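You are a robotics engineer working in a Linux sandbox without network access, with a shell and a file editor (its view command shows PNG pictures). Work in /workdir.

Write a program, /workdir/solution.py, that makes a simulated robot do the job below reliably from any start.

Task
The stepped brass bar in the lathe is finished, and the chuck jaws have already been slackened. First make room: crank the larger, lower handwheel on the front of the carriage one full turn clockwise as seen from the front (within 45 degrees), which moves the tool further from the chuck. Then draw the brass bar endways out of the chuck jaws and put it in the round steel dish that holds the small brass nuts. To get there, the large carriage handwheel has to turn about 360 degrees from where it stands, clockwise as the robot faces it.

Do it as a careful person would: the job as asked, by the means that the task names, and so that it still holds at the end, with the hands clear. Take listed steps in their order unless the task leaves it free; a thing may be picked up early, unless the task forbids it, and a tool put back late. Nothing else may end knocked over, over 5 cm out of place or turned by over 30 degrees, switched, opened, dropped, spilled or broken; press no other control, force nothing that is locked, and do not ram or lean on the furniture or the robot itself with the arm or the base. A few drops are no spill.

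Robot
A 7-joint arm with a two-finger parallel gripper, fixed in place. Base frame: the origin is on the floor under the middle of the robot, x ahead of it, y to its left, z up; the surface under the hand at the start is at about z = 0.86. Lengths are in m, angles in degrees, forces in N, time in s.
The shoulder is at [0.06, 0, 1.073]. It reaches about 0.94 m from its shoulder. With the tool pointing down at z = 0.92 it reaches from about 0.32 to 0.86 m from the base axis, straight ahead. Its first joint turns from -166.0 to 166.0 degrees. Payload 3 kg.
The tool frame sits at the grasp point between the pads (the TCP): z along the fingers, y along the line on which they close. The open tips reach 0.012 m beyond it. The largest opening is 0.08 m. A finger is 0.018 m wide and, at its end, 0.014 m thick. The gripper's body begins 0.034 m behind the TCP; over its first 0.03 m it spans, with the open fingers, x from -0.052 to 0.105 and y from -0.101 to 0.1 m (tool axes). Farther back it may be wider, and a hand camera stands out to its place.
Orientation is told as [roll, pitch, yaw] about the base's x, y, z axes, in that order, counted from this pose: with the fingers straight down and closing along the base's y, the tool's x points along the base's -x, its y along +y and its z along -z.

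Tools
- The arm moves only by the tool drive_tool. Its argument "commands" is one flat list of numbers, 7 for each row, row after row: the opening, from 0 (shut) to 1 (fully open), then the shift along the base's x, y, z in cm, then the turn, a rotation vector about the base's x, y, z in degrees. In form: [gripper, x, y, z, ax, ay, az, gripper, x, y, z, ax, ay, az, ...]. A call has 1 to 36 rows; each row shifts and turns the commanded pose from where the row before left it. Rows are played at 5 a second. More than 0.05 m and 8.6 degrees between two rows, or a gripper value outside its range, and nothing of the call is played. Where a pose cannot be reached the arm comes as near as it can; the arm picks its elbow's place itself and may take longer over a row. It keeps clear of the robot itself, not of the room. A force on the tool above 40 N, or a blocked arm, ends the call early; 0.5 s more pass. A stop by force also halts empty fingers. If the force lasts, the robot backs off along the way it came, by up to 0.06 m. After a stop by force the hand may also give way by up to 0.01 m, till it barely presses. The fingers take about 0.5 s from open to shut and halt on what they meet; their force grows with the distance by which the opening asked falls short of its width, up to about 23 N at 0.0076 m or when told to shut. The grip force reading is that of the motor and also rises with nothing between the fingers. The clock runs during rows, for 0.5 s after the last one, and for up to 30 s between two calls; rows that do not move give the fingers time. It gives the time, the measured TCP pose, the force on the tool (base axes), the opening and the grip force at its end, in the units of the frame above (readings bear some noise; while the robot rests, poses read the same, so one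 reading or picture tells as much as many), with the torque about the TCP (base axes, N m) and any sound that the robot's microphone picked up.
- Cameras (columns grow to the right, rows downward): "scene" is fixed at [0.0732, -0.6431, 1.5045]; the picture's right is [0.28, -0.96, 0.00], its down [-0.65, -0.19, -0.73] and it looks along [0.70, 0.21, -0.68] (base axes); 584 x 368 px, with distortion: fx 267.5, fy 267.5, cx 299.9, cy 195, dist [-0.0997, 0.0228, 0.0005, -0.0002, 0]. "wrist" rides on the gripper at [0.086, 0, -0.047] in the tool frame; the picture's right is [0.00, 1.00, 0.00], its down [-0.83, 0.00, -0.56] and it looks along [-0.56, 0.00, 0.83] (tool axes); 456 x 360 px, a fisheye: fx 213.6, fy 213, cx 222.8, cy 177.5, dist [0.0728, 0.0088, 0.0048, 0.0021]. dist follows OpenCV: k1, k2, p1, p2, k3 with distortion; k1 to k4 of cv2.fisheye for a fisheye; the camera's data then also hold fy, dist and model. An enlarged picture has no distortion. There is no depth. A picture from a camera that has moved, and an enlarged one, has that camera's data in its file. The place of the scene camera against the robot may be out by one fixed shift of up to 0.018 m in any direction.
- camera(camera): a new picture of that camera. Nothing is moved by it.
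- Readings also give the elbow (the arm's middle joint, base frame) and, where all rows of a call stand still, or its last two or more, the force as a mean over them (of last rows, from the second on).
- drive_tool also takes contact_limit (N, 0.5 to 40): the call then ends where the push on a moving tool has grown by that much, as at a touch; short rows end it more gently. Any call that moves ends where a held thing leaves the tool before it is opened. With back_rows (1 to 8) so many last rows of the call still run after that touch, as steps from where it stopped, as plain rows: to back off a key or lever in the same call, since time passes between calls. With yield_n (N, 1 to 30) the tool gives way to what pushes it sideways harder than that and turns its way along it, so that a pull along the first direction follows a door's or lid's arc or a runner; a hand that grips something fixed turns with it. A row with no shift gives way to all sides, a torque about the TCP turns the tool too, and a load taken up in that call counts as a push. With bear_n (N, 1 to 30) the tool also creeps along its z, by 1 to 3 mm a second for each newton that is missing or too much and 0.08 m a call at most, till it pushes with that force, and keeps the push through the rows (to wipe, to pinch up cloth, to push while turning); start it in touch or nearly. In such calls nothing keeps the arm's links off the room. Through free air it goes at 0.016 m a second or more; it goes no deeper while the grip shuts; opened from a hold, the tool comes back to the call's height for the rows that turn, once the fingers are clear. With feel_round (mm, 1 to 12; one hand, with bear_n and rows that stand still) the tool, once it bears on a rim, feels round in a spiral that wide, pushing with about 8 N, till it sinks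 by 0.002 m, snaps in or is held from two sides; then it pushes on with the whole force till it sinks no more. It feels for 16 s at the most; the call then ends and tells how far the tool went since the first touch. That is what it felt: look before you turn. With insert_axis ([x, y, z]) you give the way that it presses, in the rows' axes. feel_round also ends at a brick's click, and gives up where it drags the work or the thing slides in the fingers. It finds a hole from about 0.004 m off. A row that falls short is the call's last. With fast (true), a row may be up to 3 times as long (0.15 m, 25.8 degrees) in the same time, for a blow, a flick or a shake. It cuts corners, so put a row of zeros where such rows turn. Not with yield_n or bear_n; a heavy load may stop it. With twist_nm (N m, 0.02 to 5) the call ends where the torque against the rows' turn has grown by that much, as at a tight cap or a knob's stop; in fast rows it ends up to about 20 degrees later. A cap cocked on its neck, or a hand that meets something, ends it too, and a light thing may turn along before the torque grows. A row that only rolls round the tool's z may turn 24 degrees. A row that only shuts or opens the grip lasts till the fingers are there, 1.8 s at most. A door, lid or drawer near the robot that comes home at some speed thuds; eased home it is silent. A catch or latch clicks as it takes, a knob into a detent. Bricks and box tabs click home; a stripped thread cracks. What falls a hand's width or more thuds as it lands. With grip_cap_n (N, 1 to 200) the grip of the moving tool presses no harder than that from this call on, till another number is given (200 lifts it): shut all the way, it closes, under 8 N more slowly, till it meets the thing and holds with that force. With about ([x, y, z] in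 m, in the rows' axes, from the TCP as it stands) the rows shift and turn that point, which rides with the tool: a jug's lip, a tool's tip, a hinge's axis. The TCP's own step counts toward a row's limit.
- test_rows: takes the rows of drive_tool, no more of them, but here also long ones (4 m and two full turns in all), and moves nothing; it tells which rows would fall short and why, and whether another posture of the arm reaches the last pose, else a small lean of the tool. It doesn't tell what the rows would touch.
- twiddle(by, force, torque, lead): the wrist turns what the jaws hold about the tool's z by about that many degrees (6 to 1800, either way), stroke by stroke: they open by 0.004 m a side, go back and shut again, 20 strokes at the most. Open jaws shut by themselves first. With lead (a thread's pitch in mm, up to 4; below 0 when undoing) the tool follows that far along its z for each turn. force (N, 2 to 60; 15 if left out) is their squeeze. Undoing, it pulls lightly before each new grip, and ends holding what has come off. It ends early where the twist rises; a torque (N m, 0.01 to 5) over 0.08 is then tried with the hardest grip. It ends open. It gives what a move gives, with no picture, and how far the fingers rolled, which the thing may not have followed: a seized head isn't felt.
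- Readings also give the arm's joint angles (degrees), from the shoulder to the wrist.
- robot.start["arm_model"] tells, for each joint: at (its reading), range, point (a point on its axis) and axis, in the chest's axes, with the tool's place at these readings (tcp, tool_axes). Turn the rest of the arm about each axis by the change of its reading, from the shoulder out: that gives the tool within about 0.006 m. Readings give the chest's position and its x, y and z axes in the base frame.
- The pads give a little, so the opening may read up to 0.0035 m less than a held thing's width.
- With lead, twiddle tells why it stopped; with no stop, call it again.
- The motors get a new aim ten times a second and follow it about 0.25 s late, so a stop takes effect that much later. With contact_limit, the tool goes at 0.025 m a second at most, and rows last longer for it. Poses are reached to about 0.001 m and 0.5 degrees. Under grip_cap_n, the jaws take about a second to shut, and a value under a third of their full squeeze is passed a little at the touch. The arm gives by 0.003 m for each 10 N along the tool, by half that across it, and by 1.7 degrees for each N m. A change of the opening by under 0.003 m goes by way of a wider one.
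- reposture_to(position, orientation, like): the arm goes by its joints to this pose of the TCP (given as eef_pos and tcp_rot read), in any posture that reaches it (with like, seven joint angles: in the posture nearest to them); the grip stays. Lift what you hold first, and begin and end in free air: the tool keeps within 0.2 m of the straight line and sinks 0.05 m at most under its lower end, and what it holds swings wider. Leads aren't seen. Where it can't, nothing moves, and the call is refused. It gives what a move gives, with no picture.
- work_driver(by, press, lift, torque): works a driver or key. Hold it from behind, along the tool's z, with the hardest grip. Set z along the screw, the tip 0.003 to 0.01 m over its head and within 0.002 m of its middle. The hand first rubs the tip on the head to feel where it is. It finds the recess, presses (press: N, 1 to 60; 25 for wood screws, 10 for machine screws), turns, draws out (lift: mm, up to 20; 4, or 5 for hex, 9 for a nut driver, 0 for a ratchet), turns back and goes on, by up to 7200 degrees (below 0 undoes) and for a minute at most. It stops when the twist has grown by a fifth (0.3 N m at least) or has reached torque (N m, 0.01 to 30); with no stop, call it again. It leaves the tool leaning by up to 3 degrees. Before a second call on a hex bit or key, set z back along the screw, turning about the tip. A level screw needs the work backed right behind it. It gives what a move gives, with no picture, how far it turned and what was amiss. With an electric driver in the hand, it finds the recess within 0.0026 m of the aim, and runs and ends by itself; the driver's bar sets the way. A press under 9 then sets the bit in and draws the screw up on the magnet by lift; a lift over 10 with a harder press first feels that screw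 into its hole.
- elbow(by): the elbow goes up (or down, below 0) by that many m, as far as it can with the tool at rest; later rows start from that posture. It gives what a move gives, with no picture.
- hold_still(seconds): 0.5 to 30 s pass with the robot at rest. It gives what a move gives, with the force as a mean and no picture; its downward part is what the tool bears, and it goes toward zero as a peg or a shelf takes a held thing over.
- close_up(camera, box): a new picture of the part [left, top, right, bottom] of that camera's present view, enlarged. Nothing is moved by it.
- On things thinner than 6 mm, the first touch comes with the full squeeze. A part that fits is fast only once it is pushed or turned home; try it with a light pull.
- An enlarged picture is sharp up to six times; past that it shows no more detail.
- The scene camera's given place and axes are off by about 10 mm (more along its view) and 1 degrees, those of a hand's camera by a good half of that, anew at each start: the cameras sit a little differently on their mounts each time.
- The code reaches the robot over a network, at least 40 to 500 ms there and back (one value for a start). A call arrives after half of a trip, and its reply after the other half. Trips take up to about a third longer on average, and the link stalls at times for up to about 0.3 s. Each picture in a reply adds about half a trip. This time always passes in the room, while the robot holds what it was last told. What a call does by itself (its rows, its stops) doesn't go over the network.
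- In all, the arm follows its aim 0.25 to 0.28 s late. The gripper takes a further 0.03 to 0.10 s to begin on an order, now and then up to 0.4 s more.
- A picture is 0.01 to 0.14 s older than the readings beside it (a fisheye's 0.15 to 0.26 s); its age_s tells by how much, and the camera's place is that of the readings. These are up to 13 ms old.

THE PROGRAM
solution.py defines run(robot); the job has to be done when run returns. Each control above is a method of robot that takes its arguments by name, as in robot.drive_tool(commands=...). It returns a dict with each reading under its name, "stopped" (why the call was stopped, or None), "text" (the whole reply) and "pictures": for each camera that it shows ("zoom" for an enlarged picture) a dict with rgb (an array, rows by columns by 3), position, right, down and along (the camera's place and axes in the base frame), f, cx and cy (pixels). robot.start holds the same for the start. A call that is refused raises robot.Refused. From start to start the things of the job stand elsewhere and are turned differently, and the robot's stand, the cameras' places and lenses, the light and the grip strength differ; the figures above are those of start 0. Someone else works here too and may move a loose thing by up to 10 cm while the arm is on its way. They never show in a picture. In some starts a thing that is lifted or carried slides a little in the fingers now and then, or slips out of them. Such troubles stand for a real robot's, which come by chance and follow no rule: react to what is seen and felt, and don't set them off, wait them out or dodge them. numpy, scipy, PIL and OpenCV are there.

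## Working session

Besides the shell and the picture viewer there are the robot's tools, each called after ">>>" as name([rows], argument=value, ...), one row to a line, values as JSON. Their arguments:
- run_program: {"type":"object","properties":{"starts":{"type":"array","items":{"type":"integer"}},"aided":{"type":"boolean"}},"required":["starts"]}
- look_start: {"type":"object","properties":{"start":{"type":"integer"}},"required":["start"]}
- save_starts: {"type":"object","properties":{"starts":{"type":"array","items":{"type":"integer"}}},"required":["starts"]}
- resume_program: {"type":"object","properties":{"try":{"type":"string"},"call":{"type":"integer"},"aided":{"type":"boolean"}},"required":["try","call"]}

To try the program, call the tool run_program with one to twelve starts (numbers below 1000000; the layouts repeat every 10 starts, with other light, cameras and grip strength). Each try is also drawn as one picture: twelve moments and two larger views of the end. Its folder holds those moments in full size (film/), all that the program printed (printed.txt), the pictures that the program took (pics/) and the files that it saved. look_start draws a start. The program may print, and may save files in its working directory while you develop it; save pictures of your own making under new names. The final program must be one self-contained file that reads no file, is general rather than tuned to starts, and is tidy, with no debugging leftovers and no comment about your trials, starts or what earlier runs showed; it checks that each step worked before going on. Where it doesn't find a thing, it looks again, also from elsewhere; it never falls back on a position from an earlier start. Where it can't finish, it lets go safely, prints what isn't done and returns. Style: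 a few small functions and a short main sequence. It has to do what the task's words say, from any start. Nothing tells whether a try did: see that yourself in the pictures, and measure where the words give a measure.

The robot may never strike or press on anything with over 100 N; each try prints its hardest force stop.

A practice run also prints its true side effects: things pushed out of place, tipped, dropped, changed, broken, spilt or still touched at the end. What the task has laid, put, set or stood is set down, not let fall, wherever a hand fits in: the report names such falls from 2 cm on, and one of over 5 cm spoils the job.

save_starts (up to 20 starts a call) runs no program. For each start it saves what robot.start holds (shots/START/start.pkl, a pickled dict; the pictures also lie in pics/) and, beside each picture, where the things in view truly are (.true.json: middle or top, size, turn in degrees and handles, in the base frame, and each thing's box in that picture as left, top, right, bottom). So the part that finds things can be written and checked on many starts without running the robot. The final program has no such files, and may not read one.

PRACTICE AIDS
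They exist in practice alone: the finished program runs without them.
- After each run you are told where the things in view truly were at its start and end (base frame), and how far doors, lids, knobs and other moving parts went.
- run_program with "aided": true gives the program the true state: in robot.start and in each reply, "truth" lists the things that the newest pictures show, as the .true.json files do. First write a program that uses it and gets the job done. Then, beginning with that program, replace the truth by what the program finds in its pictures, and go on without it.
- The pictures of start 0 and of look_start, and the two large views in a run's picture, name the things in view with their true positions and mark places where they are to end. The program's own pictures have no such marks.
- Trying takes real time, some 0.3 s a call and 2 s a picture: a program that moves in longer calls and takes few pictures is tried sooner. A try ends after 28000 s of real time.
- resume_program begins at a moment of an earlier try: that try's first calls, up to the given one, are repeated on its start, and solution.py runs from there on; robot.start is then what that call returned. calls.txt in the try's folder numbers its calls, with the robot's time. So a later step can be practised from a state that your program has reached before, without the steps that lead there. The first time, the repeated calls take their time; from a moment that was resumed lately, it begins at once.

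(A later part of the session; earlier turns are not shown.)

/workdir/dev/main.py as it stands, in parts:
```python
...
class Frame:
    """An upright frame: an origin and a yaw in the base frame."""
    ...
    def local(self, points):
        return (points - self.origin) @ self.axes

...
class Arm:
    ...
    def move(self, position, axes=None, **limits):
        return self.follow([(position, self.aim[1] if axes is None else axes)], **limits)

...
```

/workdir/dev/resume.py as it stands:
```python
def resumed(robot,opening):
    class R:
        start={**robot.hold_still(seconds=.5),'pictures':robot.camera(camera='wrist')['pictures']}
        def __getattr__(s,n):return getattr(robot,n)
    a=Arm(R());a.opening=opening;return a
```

```bash
cd /workdir; ls runs/040_start15152 runs/040_start15152/film; cat runs/040_start15152/printed.txt; cut -c1-220 runs/040_start15152/calls.txt | sed -n 70,130p; cat dev/resume.py dev/e20.py
```

```text
runs/040_start15152:
calls.txt
film
film.png
pics
printed.txt
solution.py

runs/040_start15152/film:
00_0s.png
01_20s.png
02_34s.png
03_51s.png
04_65s.png
05_86s.png
06_101s.png
07_124s.png
08_140s.png
09_166s.png
10_185s.png
11_215s.png
Not done: draw the bar out of the chuck; lay the bar in the dish. Reason: the bar is stuck in the chuck.
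70 128.2 s drive_tool
71 130.6 s drive_tool
72 131.9 s drive_tool
73 133.9 s drive_tool
74 135.6 s drive_tool
75 137.1 s hold_still
76 137.6 s close_up
77 139.3 s drive_tool
78 140.8 s hold_still
79 141.2 s close_up
80 144.7 s drive_tool
81 147.5 s reposture_to
82 149.2 s drive_tool
83 151.0 s drive_tool
84 152.5 s hold_still
85 152.9 s close_up
86 154.8 s drive_tool
87 156.3 s hold_still
88 156.7 s close_up
89 158.7 s drive_tool
90 160.1 s drive_tool
91 163.0 s drive_tool
92 164.4 s drive_tool
93 165.7 s drive_tool
94 167.8 s drive_tool
95 169.1 s drive_tool
96 171.2 s drive_tool
97 172.5 s drive_tool
98 173.7 s drive_tool
99 175.6 s drive_tool
100 176.8 s drive_tool
101 178.1 s drive_tool
102 179.8 s drive_tool
103 181.0 s drive_tool
104 182.1 s drive_tool
105 183.9 s drive_tool
106 185.1 s drive_tool
107 186.2 s drive_tool
108 188.0 s drive_tool
109 189.1 s drive_tool
110 190.2 s drive_tool
111 192.0 s drive_tool
112 193.2 s drive_tool
113 194.5 s drive_tool
114 196.3 s drive_tool
115 197.6 s drive_tool
116 198.7 s drive_tool
117 200.5 s drive_tool
118 201.6 s drive_tool
119 202.8 s drive_tool
120 204.6 s drive_tool
121 205.8 s drive_tool
122 207.1 s drive_tool
123 209.2 s drive_tool
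124 210.4 s drive_tool
125 214.6 s drive_tool

def resumed(robot,opening):
    class R:
        start={**robot.hold_still(seconds=.5),'pictures':robot.camera(camera='wrist')['pictures']}
        def __getattr__(s,n):return getattr(robot,n)
    a=Arm(R());a.opening=opening;return a

LAY={0:(.689,.21,45),1:(.654,.245,45),3:(.636,-.289,0),4:(.583,.316,45),6:(.686,-.289,0),8:(.442,.528,45),9:(.387,-.654,-45)}
def run(robot):
    arm=resumed(robot,.022)
    L=min((Frame([x,y,0],a) for x,y,a in LAY.values()),key=lambda f:np.linalg.norm(f.local(arm.position)[:2]-[.124,.186]))
    def show(tag):
        b=[x for c in ('wrist','scene') for x in robot.camera(camera=c)['truth'] if 'stepped' in x['name']]
        print(tag,'tcp',np.round(1000*L.local(arm.position),1),'w',arm.width,'F',np.round(arm.force@L.axes,1),'bar',*( (np.round(1000*L.local(np.array(b[0]['centre']))).astype(int),b[0]['tilt'],b[0]['yaw']) if b else ()))
    rd=arm.read
    def r(reply,resync=False):
        if reply.get('stopped'):print(reply['stopped'])
        return rd(reply,resync)
    arm.read=r
    show('open');arm.fingers(0,grip_cap_n=200);show('shut');g=arm.aim[0]
    for k in range(4):
        ok=arm.move(g+L.axes@[0,-.046,0],contact_limit=LIMIT);show(k)
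        if ok:break
LIMIT=4
```

View /workdir/runs/040_start15152/film.png

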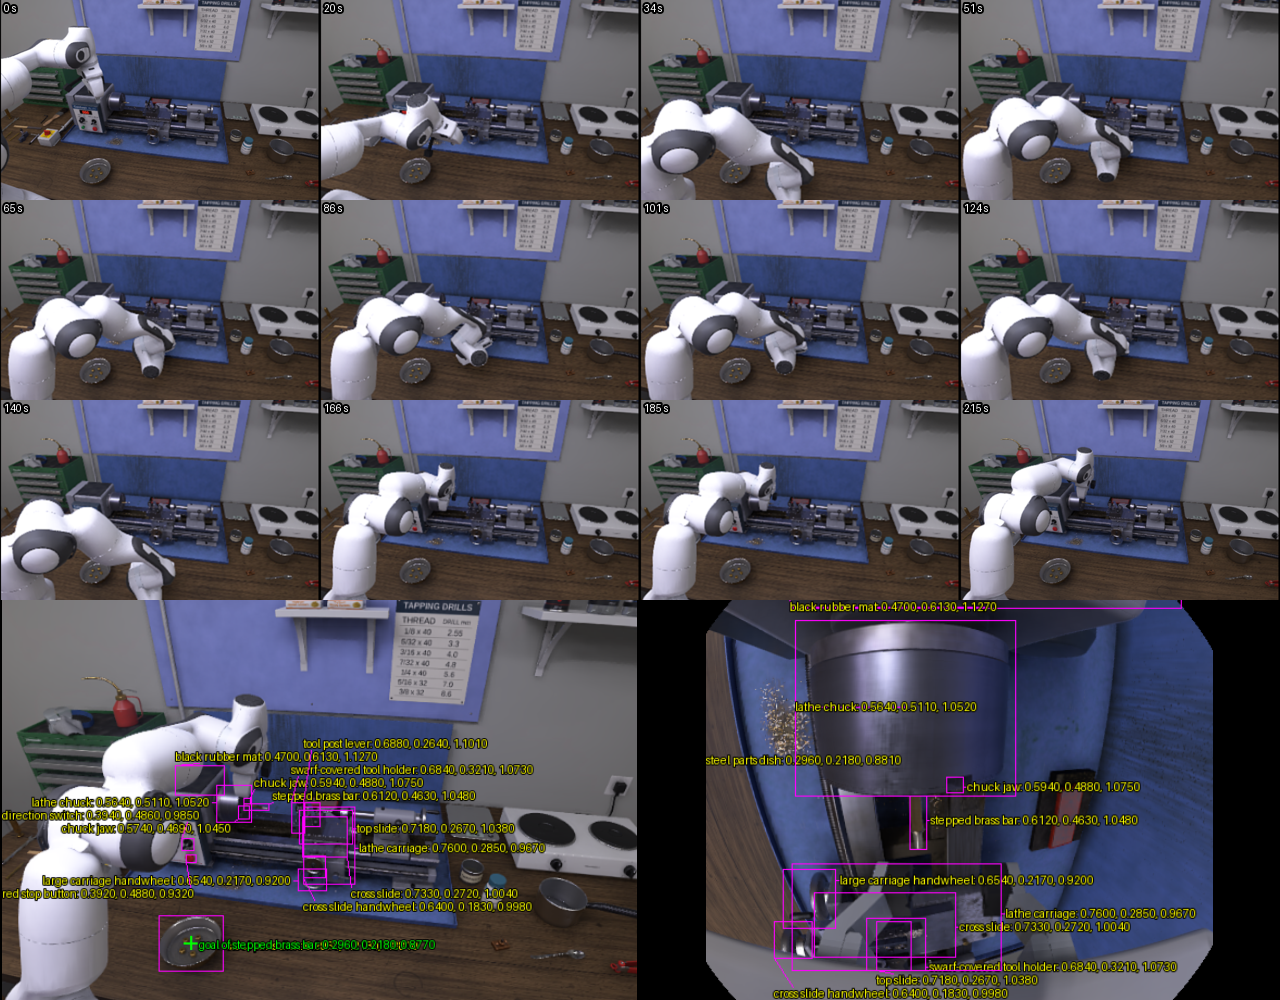

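```bash
cd /workdir; sed -n 340,388p dev/main.py; ls runs/040_start15152/pics; cat dev/dbg.py
```

```text
        strength = outline_strength(views, frame, tubes, offsets, max(step, 0.0007))
        frame, reach = frame.shifted(offsets[strength.argmax()]), np.minimum(reach, 0.0015)
    return frame, strength.max()


def handle_spot(angle, depth=HANDLE_GRIP):
    """Where the crank handle is with the wheel turned clockwise from handle-up, seen from the front."""
    return [depth, 0, WHEEL[2]] + HANDLE_RADIUS * turn(X, angle) @ Z


def handle_angle(views, carriage):
    """The angle at which a dark peg stands out from the wheel."""
    def likeness(angle):
        peg = rod(handle_spot(angle, -0.042), handle_spot(angle, -0.059), 0.0058)
        shades = [np.mean(np.max(view.colours(carriage(peg[0])), 0)) / view.rgb.mean() for view in views]
        return outline_strength(views, carriage, [peg], np.zeros((1, 3)), 0.0012)[0] - 0.2 * max(shades)
    return max(range(-180, 180, 2), key=likeness)


def brass_spots(view, dish):
    """The brass-coloured spots on the floor of the dish."""
    points = grid(dish([0, 0, NUT_TOP - 0.002]), 0.055, 0.001)
    red, green, blue = view.colours(points)
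    yellow = (np.minimum(red, 1.2 * green) - blue) / (red + 20)
    brass = ndimage.binary_opening(yellow > np.median(yellow) + 0.25, np.ones((3, 3)))
    return points[brass & (np.linalg.norm(dish.local(points)[..., :2], axis=-1) < 0.055)]


def find_bar(view, centre, half):
    """A frame along the bar that lies near the centre: a strip yellower than its surroundings."""
    found = []
    for yaw in range(0, 180, 3):
        points = Frame(centre, yaw)(grid(0 * Z, half + 0.045, 0.0015))
        yellow = ndimage.uniform_filter(view.yellowness(points), 3)
        mean = ndimage.uniform_filter(yellow, (39, 1))
        beside = np.maximum(np.roll(mean, 6, 1), np.roll(mean, -6, 1)).clip(np.median(yellow))
        score = 0.75 * ndimage.minimum_filter(yellow, (27, 1)) + 0.25 * mean - beside
        score[np.linalg.norm(points - centre, axis=-1) > half] = -np.inf
        i, j = np.unravel_index(score.argmax(), score.shape)
        ahead, behind = (abs(row[j] - row[[j - 6, j + 6]].mean()) for row in yellow[[i + 27, i - 27]])
        towards_grey_end = np.sign(ahead - behind) * X
        found.append((score[i, j], Frame(points[i, j], yaw).shifted(0.009 * towards_grey_end)))
    score, bar = max(found, key=lambda pair: pair[0])
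    return bar if score > 0.09 else None


def bar_slide(arm, view, dish):
    """How far the held bar has slid towards the camera, from where its brass ends against the dish."""
    reach = np.arange(0.012, 0.072, 0.001)
000_scene.json
000_scene.png
000_wrist.json
000_wrist.png
005_zoom.json
005_zoom.png
008_zoom.json
008_zoom.png
012_zoom.json
012_zoom.png
016_zoom.json
016_zoom.png
022_zoom.json
022_zoom.png
026_zoom.json
026_zoom.png
095_zoom.json
095_zoom.png
099_zoom.json
099_zoom.png
106_zoom.json
106_zoom.png
110_zoom.json
110_zoom.png

# ---- dev only: tracing
def _trace(name,fmt):
    f=globals()[name]
    def g(*a,**k):
        r=f(*a,**k);print(name,fmt(r,*a),end=' | ');return r
    globals()[name]=g
_fr=lambda f:None if f is None else (np.round(f.origin,3).tolist(),round(float(f.yaw)))
_trace('see_wheel',lambda r,*a:r[1])
_trace('see_dish',lambda r,*a:_fr(r[0])[0][:2])
_trace('find_bar',lambda r,*a:_fr(r))
_trace('pull_bar',lambda r,arm,*a:arm.width)
_trace('pick_up',lambda r,arm,*a:(arm.width,arm.position[2]))
_trace('lay_in_dish',lambda r,*a:'')
_read=Arm.read
def _r(self,reply,resync=False):
    ok=_read(self,reply,resync)
    if not ok:print('STOP',(reply.get('stopped') or 'reach')[15:60],end=' | ')
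    return ok
Arm.read=_r
```

```bash
cd /workdir
cat > dev/e22.py <<'E'
LAY={0:(.689,.21,45),1:(.654,.245,45),3:(.636,-.289,0),4:(.583,.316,45),6:(.686,-.289,0),8:(.442,.528,45),9:(.387,-.654,-45)}
def run(robot):
    print(robot.start['text'][:900])
    arm=resumed(robot,0)
    L=min((Frame([x,y,0],a) for x,y,a in LAY.values()),key=lambda f:np.linalg.norm(f.local(arm.position)[:2]-[.124,.186]))
    def show(tag):
        b=[x for c in ('wrist','scene') for x in robot.camera(camera=c)['truth'] if 'stepped' in x['name']]
        print(tag,'tcp',np.round(1000*L.local(arm.position),1),'w',arm.width,'F',np.round(arm.force@L.axes,1),'bar',*( (np.round(1000*L.local(np.array(b[0]['centre']))).astype(int),b[0]['tilt'],b[0]['yaw']) if b else ()))
    rd=arm.read
    def r(reply,resync=False):
        if reply.get('stopped'):print(reply['stopped'])
        return rd(reply,resync)
    arm.read=r
    show('now');g=arm.aim[0]
    robot.close_up(camera='wrist',box=[160,100,290,230])
    for k in range(3):
        ok=arm.move(g+L.axes@[0,-.03,0],contact_limit=20);show(k)
        if ok:break
E
cat dev/main.py dev/resume.py dev/e22.py > solution.py
```

```text
(no output)
```

>>> resume_program(try="040_start15152", call=99, aided=true)

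```text
start 15152: the program ran to its end; ended at 183 s after 8 calls; force stops 0; side effects: brass blank is still touched; picture: runs/041_start15152/film.png
truly, at the start (base frame, m): large carriage handwheel middle [0.64, 0.231, 0.92], turned to 1890.0 degrees (shut 0.0, open 360.0); stepped brass bar middle [0.592, 0.483, 1.051], turned 45.0 degrees; steel parts dish middle [0.296, 0.218, 0.881], turned -35.0 degrees; tool post lever middle [0.673, 0.278, 1.101], turned to 0.0 degrees (shut 0.0, open 90.0); chuck jaw middle [0.574, 0.469, 1.045], slid to 0.0008 (shut -0.001, open 0.009); direction switch middle [0.394, 0.486, 0.985], turned to 45.0 degrees (shut -45.0, open 45.0); chuck jaw middle [0.594, 0.488, 1.075], slid to 0.0008 (shut -0.001, open 0.009); swarf-covered tool holder middle [0.67, 0.335, 1.073], turned -45.0 degrees; lathe chuck middle [0.564, 0.511, 1.052], turned to -0.0 degrees (shut 0.0, open 360.0); black rubber mat middle [0.47, 0.613, 1.127], turned -45.0 degrees; cross slide handwheel middle [0.626, 0.197, 0.998], turned to 0.0 degrees (shut 0.0, open 360.0); speed dial middle [0.34, 0.541, 0.987], turned to 40.0 degrees (shut -120.0, open 120.0); red stop button middle [0.392, 0.488, 0.932], slid to -0.0 (shut 0.0, open 0.005); top slide middle [0.703, 0.282, 1.038], slid to -0.0 (shut -0.008, open 0.03); spare union nut middle [0.316, 0.233, 0.878], turned -12.0 degrees; spare union nut middle [0.317, 0.203, 0.878], turned -35.0 degrees
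truly, at the end (base frame, m): large carriage handwheel middle [0.654, 0.217, 0.92], turned to 2251.9 degrees (shut 0.0, open 360.0); stepped brass bar middle [0.672, 0.405, 1.048], turned 45.0 degrees; steel parts dish middle [0.296, 0.218, 0.881], turned -35.0 degrees; swarf-covered tool holder middle [0.684, 0.321, 1.073], turned -45.0 degrees; chuck jaw middle [0.594, 0.488, 1.075], slid to 0.0008 (shut -0.001, open 0.009); chuck jaw middle [0.574, 0.469, 1.045], slid to 0.0008 (shut -0.001, open 0.009); chuck jaw middle [0.602, 0.497, 1.036], slid to 0.0008 (shut -0.001, open 0.009); top slide middle [0.718, 0.267, 1.038], slid to -0.0 (shut -0.008, open 0.03); tool post lever middle [0.688, 0.264, 1.101], turned to 0.0 degrees (shut 0.0, open 90.0); cross slide middle [0.733, 0.272, 1.004], slid to 0.0 (shut -0.02, open 0.012); lathe chuck middle [0.564, 0.511, 1.052], turned to -0.0 degrees (shut 0.0, open 360.0); lathe carriage middle [0.76, 0.285, 0.967], slid to 0.1251 (shut -0.024, open 0.13); tailstock quill middle [0.832, 0.243, 1.052], slid to 0.0 (shut 0.0, open 0.036); cross slide handwheel middle [0.64, 0.183, 0.998], turned to 0.2 degrees (shut 0.0, open 360.0); small top slide handwheel middle [0.796, 0.189, 1.033], turned to 0.0 degrees (shut 0.0, open 360.0); feed lever middle [0.718, 0.158, 0.93], turned to 0.1 degrees (shut 0.0, open 50.0)
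truly, parts that move: large carriage handwheel turns from 0 (shut) to 360 (open) degrees: 1890 at the start, 1889.3 to 2251.9 on the way, 2251.9 at the end; tool post lever turns from 0 (shut) to 90 (open) degrees: 0 at the start, 0 to 0 on the way, 0 at the end; chuck jaw slides from -1 (shut) to 9 (open) mm: 0.8 at the start, 0.8 to 0.8 on the way, 0.8 at the end; direction switch turns from -45 (shut) to 45 (open) degrees: 45 at the start, 45 to 45 on the way, 45 at the end; lathe chuck turns from 0 (shut) to 360 (open) degrees: -0 at the start, -0 to -0 on the way, -0 at the end; cross slide handwheel turns from 0 (shut) to 360 (open) degrees: 0 at the start, 0 to 0.2 on the way, 0.2 at the end; speed dial turns from -120 (shut) to 120 (open) degrees: 40 at the start, 40 to 40 on the way, 40 at the end; red stop button slides from 0 (shut) to 5 (open) mm: -0 at the start, -0 to -0 on the way, -0 at the end
time: 175.1
eef_pos: [0.6515, 0.4215, 1.0573]
tcp_rot: [16.1, 9.5, -42.1]
force: [0.3, -0.3, 1.1]
ft_torque: [-0.04, 0.01, 0.02]
gripper_width: 0.0071
grasp_force: 20.9
joint angles: [23.0, 25.9, 12.0, 89.6, 9.8, 52.0, 71.6]
elbow: [0.2461, 0.0965, 1.3243]
joints allow a turn about the tool's z of: [50.0, -310.0]
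chest position: [-0.0001, 0.0002, 1.0729]
chest axes: [[1.0, 0.0, 0.0], [0.0, 1.0, 0.0], [0.0, 0.0, 1.0]]
now tcp [ 123.   176.4 1057.4] w 0.0071 F [ 0.3 -0.6  0. ] bar [ 125  179 1050] 96 45.0
0 tcp [ 123.7  146.  1055.5] w 0.0071 F [-0.4 -0.6  0. ] bar [ 126  150 1048] 96 45.0
```

```bash
cd /workdir; python3 -c "
from PIL import Image
for f in ['09_166s','10_185s','11_215s']:
    im=Image.open(f'runs/040_start15152/film/{f}.png');print(im.size)
"; ls runs/041_start15152/pics; for d in runs/038_* runs/040_* runs/030_* runs/031_*; do n=$(awk '/reposture_to/{c++; if(c==2) s=$1} END{print s}' $d/calls.txt); echo -n "$d: "; awk -v s=$n '$1>s+8 && $1<s+30{printf "%s%.1f ", ($4=="drive_tool"?"":"["$4"]"), $2-p} {p=$2}' $d/calls.txt; echo; done
```

```text
(640, 400)
(640, 400)
(640, 400)
126_wrist.json
126_wrist.png
127_wrist.json
127_wrist.png
128_scene.json
128_scene.png
129_zoom.json
129_zoom.png
131_wrist.json
131_wrist.png
132_scene.json
132_scene.png
runs/038_start60: 1.1 2.6 1.0 0.9 1.7 1.0 1.9 1.0 0.9 2.9 1.1 2.2 3.0 [hold_still]1.2 [camera]0.1 2.5 [hold_still]1.1 [close_up]0.1 [test_rows]0.4 2.0 [hold_still]1.1 
runs/038_start61: 1.3 3.6 1.2 1.1 1.9 1.2 1.9 1.2 1.1 3.2 1.2 2.4 3.4 [hold_still]1.3 [camera]0.3 3.0 [hold_still]1.3 [close_up]0.3 [test_rows]0.8 3.0 [hold_still]1.4 
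runs/038_start62: 2.1 3.2 1.0 0.8 1.7 1.0 1.7 1.0 1.6 3.0 1.0 2.1 3.2 [hold_still]1.1 [camera]0.1 3.5 [hold_still]1.1 [close_up]0.1 [test_rows]0.4 3.2 [hold_still]1.1 
runs/038_start63: 2.1 2.9 1.3 1.2 1.9 1.3 2.0 1.3 1.3 3.2 1.5 2.4 3.3 [hold_still]1.4 [camera]0.5 2.9 [hold_still]1.4 [close_up]0.4 [test_rows]0.8 2.0 [hold_still]1.4 
runs/038_start64: 1.8 2.6 1.1 0.9 1.6 1.1 1.7 1.0 0.9 3.0 1.0 2.2 3.1 [hold_still]1.1 [camera]0.2 2.7 [hold_still]1.1 [close_up]0.2 [test_rows]0.4 1.9 [hold_still]1.1 
runs/038_start65: 1.2 3.3 1.2 1.0 1.8 1.2 1.9 1.2 1.0 3.1 1.2 2.4 3.3 [hold_still]1.3 [camera]0.3 2.9 [hold_still]1.3 [close_up]0.3 [test_rows]0.6 2.3 [hold_still]1.2 
runs/038_start66: 1.7 2.6 1.0 0.7 1.6 0.8 1.6 1.0 0.8 2.8 1.0 2.1 3.0 [hold_still]1.1 [camera]0.0 2.3 [hold_still]1.1 [close_up]0.0 [test_rows]0.3 1.2 [hold_still]1.1 
runs/038_start67: 1.1 3.2 1.1 1.7 2.4 1.1 2.4 1.1 0.9 3.0 1.0 2.3 3.2 [hold_still]1.1 [camera]0.2 3.1 [hold_still]1.2 [close_up]0.2 [test_rows]0.5 1.5 [hold_still]1.1 
runs/038_start68: 1.6 3.2 1.0 0.9 1.7 0.9 1.7 1.1 0.8 3.0 1.1 2.1 3.1 [hold_still]1.1 [camera]0.2 3.0 [hold_still]1.2 [close_up]0.1 [test_rows]0.4 2.0 [hold_still]1.1 
runs/038_start69: 1.8 2.7 1.0 0.9 1.7 1.1 1.7 1.1 0.9 1.6 0.9 0.8 1.7 0.9 0.9 2.7 1.2 2.6 3.1 [hold_still]1.2 [camera]0.2 
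runs/040_start15152: 1.4 2.9 1.4 1.3 2.1 1.3 2.1 1.3 1.2 1.9 1.2 1.3 1.7 1.2 1.1 1.8 1.2 1.1 1.8 1.1 1.1 
runs/040_start190562: 1.8 2.8 1.3 1.0 1.9 1.2 1.9 1.2 0.9 3.1 1.2 2.3 3.2 [hold_still]1.3 [camera]0.2 2.9 [hold_still]1.2 [close_up]0.3 [test_rows]0.6 2.0 [hold_still]1.2 
runs/040_start3033: 1.5 2.7 1.1 1.0 1.9 1.1 1.7 1.6 0.9 3.0 1.2 2.2 3.2 [hold_still]1.2 [camera]0.2 2.7 [hold_still]1.1 [close_up]0.3 [test_rows]0.5 2.7 [hold_still]1.2 
runs/040_start333338: 1.0 2.6 1.0 0.8 1.7 1.0 1.8 1.0 0.8 2.9 1.2 2.1 3.0 [hold_still]1.1 [camera]0.1 2.9 [hold_still]1.1 [close_up]0.1 [test_rows]0.3 2.6 [hold_still]1.1 
runs/040_start47174: 1.4 3.1 1.4 1.1 2.8 1.4 2.0 1.3 1.2 3.3 1.4 2.4 3.3 [hold_still]1.5 [camera]0.4 3.1 [hold_still]1.5 [close_up]0.4 [test_rows]0.9 2.2 [hold_still]1.4 
runs/040_start528995: 1.7 2.6 1.0 0.7 1.6 1.0 1.6 1.0 0.7 2.9 1.0 2.1 3.0 [hold_still]1.0 [camera]0.1 2.6 [hold_still]1.1 [close_up]0.0 [test_rows]0.3 2.0 [hold_still]1.0 
runs/040_start61206: 1.7 2.7 1.1 1.0 1.7 1.1 1.8 1.2 0.9 3.0 1.2 2.9 3.1 [hold_still]1.2 [camera]0.2 2.4 [hold_still]1.2 [close_up]0.2 [test_rows]0.5 1.4 [hold_still]1.2 
runs/040_start70120: 1.8 2.6 1.0 0.9 1.6 1.0 1.7 1.1 1.6 2.9 1.8 2.0 3.1 [hold_still]1.1 [camera]0.1 2.4 [hold_still]1.2 [close_up]0.1 [test_rows]0.4 2.3 [hold_still]1.1 
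runs/040_start72459: 1.4 2.7 1.2 1.0 1.8 1.2 2.0 1.2 0.9 3.2 1.3 2.7 3.2 [hold_still]1.2 [camera]0.3 3.0 [hold_still]1.3 [close_up]0.2 [test_rows]0.6 1.8 [hold_still]1.3 
runs/040_start8341: 1.1 2.7 1.1 0.9 1.7 1.1 1.7 1.1 0.9 3.0 1.0 2.3 3.2 [hold_still]1.2 [camera]0.2 2.8 [hold_still]1.2 [close_up]0.2 [test_rows]0.5 2.2 [hold_still]1.2 
runs/040_start880014: 1.1 3.2 1.9 0.9 1.7 2.0 1.7 1.1 1.0 3.0 1.0 2.3 3.3 [hold_still]1.1 [camera]0.2 2.7 [hold_still]1.2 [close_up]0.2 [test_rows]0.4 1.9 [hold_still]1.2 
runs/040_start9787: 1.0 3.1 1.0 0.8 1.6 1.0 1.7 0.9 0.8 2.9 1.2 2.7 3.0 [hold_still]1.1 [camera]0.1 2.8 [hold_still]1.1 [close_up]0.0 [test_rows]0.3 1.4 [hold_still]1.1 
runs/030_start50: 1.4 3.3 1.1 1.0 1.8 1.1 1.8 1.2 1.0 2.6 1.1 3.0 3.1 [hold_still]1.3 [camera]0.2 2.8 [hold_still]1.2 [close_up]0.2 [test_rows]0.5 2.2 [hold_still]1.2 
runs/030_start51: 3.1 2.7 1.1 0.8 1.8 1.0 1.7 1.1 0.9 2.5 1.1 2.3 3.1 [hold_still]1.2 [camera]0.2 2.7 [hold_still]1.2 [close_up]0.2 [test_rows]0.4 1.8 [hold_still]1.2 
runs/030_start52: 1.3 2.8 1.3 1.1 1.8 1.3 1.9 1.2 1.1 2.6 1.3 2.4 3.3 [hold_still]1.3 [camera]0.4 3.3 [hold_still]1.3 [close_up]0.4 [test_rows]0.6 2.4 [hold_still]1.3 
runs/030_start53: 1.3 2.6 1.0 0.9 2.4 1.0 1.9 1.0 0.8 2.5 1.0 2.2 3.0 [hold_still]1.1 [camera]0.2 2.6 [hold_still]1.1 [close_up]0.1 [test_rows]0.4 1.7 [hold_still]1.1 
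runs/030_start54: 1.0 2.7 1.0 0.8 1.7 0.8 1.7 1.0 0.8 2.5 1.0 2.2 3.0 [hold_still]1.1 [camera]0.1 2.7 [hold_still]1.1 [close_up]0.2 [test_rows]0.2 1.9 [hold_still]1.1 
runs/030_start55: 1.6 3.2 1.5 1.2 2.1 1.5 2.0 1.4 1.4 3.0 1.5 2.6 3.5 [hold_still]1.5 [camera]0.5 3.3 [hold_still]1.5 [close_up]0.5 [test_rows]0.9 3.5 [hold_still]1.6 
runs/030_start56: 2.4 2.6 1.1 0.9 1.7 0.9 1.7 1.1 0.9 2.5 1.1 2.2 3.1 [hold_still]1.2 [camera]0.2 2.5 [hold_still]1.2 [close_up]0.1 [test_rows]0.4 2.7 [hold_still]1.2 
runs/030_start57: 1.6 2.6 1.0 0.9 1.7 0.8 1.7 1.0 0.9 2.4 1.2 2.2 3.1 [hold_still]1.1 [camera]0.3 2.9 [hold_still]1.2 [close_up]0.1 [test_rows]0.3 2.3 [hold_still]1.1 
runs/030_start58: 1.0 3.2 1.0 0.9 1.7 0.8 1.7 1.0 0.9 2.5 1.0 2.2 3.3 [hold_still]1.1 [camera]0.1 2.7 [hold_still]1.2 [close_up]0.1 [test_rows]0.3 2.5 [hold_still]1.1 
runs/030_start59: 1.8 2.7 1.1 0.9 1.7 1.3 1.8 1.1 0.8 2.6 1.0 2.5 3.1 [hold_still]1.2 [camera]0.1 2.7 [hold_still]1.2 [close_up]0.2 [test_rows]0.4 2.7 [hold_still]1.1 
runs/031_start123457: 1.4 3.1 1.0 0.7 1.7 1.0 1.6 1.0 0.8 2.4 1.0 2.1 3.0 [hold_still]1.1 [camera]0.1 3.1 [hold_still]1.0 [close_up]0.1 [test_rows]0.3 1.7 [hold_still]1.1 
runs/031_start1370: 2.2 2.9 1.4 1.2 2.0 1.3 2.0 1.4 1.9 3.6 1.4 2.5 3.4 [hold_still]1.5 [camera]0.4 3.0 [hold_still]1.4 [close_up]0.5 [test_rows]0.8 3.1 [hold_still]1.5 
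runs/031_start20481: 1.3 3.1 1.3 1.1 2.0 1.3 2.0 1.3 1.1 2.8 1.3 2.5 3.4 [hold_still]1.4 [camera]0.4 3.1 [hold_still]1.5 [close_up]0.4 [test_rows]0.6 2.5 [hold_still]1.4 
runs/031_start2713: 1.6 3.3 1.2 1.0 1.8 1.2 1.8 1.1 1.0 2.6 1.1 2.2 3.1 [hold_still]1.3 [camera]0.2 2.8 [hold_still]1.3 [close_up]0.2 [test_rows]0.5 1.6 [hold_still]1.2 
runs/031_start310943: 1.3 2.8 1.3 1.0 1.9 1.4 1.8 1.4 1.0 2.7 1.3 2.4 3.3 [hold_still]1.4 [camera]0.3 3.0 [hold_still]1.4 [close_up]0.3 [test_rows]0.7 2.9 [hold_still]1.4 
runs/031_start40096: 1.8 2.6 1.3 0.8 1.7 1.0 1.7 1.0 0.9 2.5 1.0 2.2 3.0 [hold_still]1.1 [camera]0.1 2.6 [hold_still]1.1 [close_up]0.2 [test_rows]0.3 2.6 [hold_still]1.1 
runs/031_start4406: 1.1 2.6 1.0 0.9 1.7 1.0 1.7 1.0 1.0 2.5 1.0 2.2 3.1 [hold_still]1.1 [camera]0.1 2.5 [hold_still]1.1 [close_up]0.1 [test_rows]0.3 1.3 [hold_still]1.1 
runs/031_start58614: 1.3 2.8 1.1 1.0 1.8 1.1 1.8 1.2 0.9 1.6 0.9 0.9 2.6 1.1 2.3 3.1 [hold_still]1.3 [camera]0.2 2.8 [hold_still]1.2 [close_up]0.2 
runs/031_start654329: 1.0 2.6 1.0 0.8 1.6 1.0 1.6 1.0 0.8 2.5 0.9 2.5 3.0 [hold_still]1.1 [camera]0.1 2.8 [hold_still]1.1 [close_up]0.0 [test_rows]0.3 1.6 [hold_still]1.1 
runs/031_start7752: 2.3 2.7 1.1 0.9 1.7 1.1 1.7 1.1 0.8 3.3 1.1 2.1 3.1 [hold_still]1.2 [camera]0.1 2.9 [hold_still]1.2 [close_up]0.2 [test_rows]0.4 1.5 [hold_still]1.1 
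runs/031_start86028: 1.2 2.9 1.1 1.0 1.9 1.2 1.8 1.2 1.0 2.7 1.2 2.4 3.2 [hold_still]1.3 [camera]0.3 2.8 [hold_still]1.2 [close_up]0.3 [test_rows]0.6 1.8 [hold_still]1.3 
runs/031_start999125: 1.0 3.1 0.7 0.8 1.7 1.0 1.6 0.9 0.8 2.4 0.9 2.0 3.0 [hold_still]1.0 [camera]0.1 2.5 [hold_still]1.1 [close_up]0.0 [test_rows]0.2 3.0 [hold_still]1.0 
```

```bash
cd /workdir; cat > dev/e23.py <<'E'

# ---- dev only: trace of the pulls, stops the run after the draw
_draw=draw_bar
def draw_bar(arm,L):
    robot=arm.robot;rd=arm.read
    def bar():
        b=[x for x in robot.camera(camera='wrist').get('truth',[]) if 'stepped' in x['name']]
        return (np.round(1000*L.local(np.array(b[0]['centre']))).astype(int).tolist(),b[0]['tilt'],b[0]['yaw']) if b else None
    def r(reply,resync=False):
        ok=rd(reply,resync)
        if arm.position[2]<1.07:
            print(reply['time'],np.round(1000*L.local(arm.position),1).tolist(),'w',arm.width,'F',np.round(arm.force@L.axes,1).tolist(),np.round(np.array(reply['ft_torque'])@L.axes,2).tolist(),*((reply['stopped'],bar()) if reply.get('stopped') else ()))
        return ok
    arm.read=r
    _draw(arm,L)
    print(bar())
    arm.read=rd
def deliver(arm,L):pass
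E
cat dev/main.py dev/e23.py > solution.py
```

```text
(no output)
```

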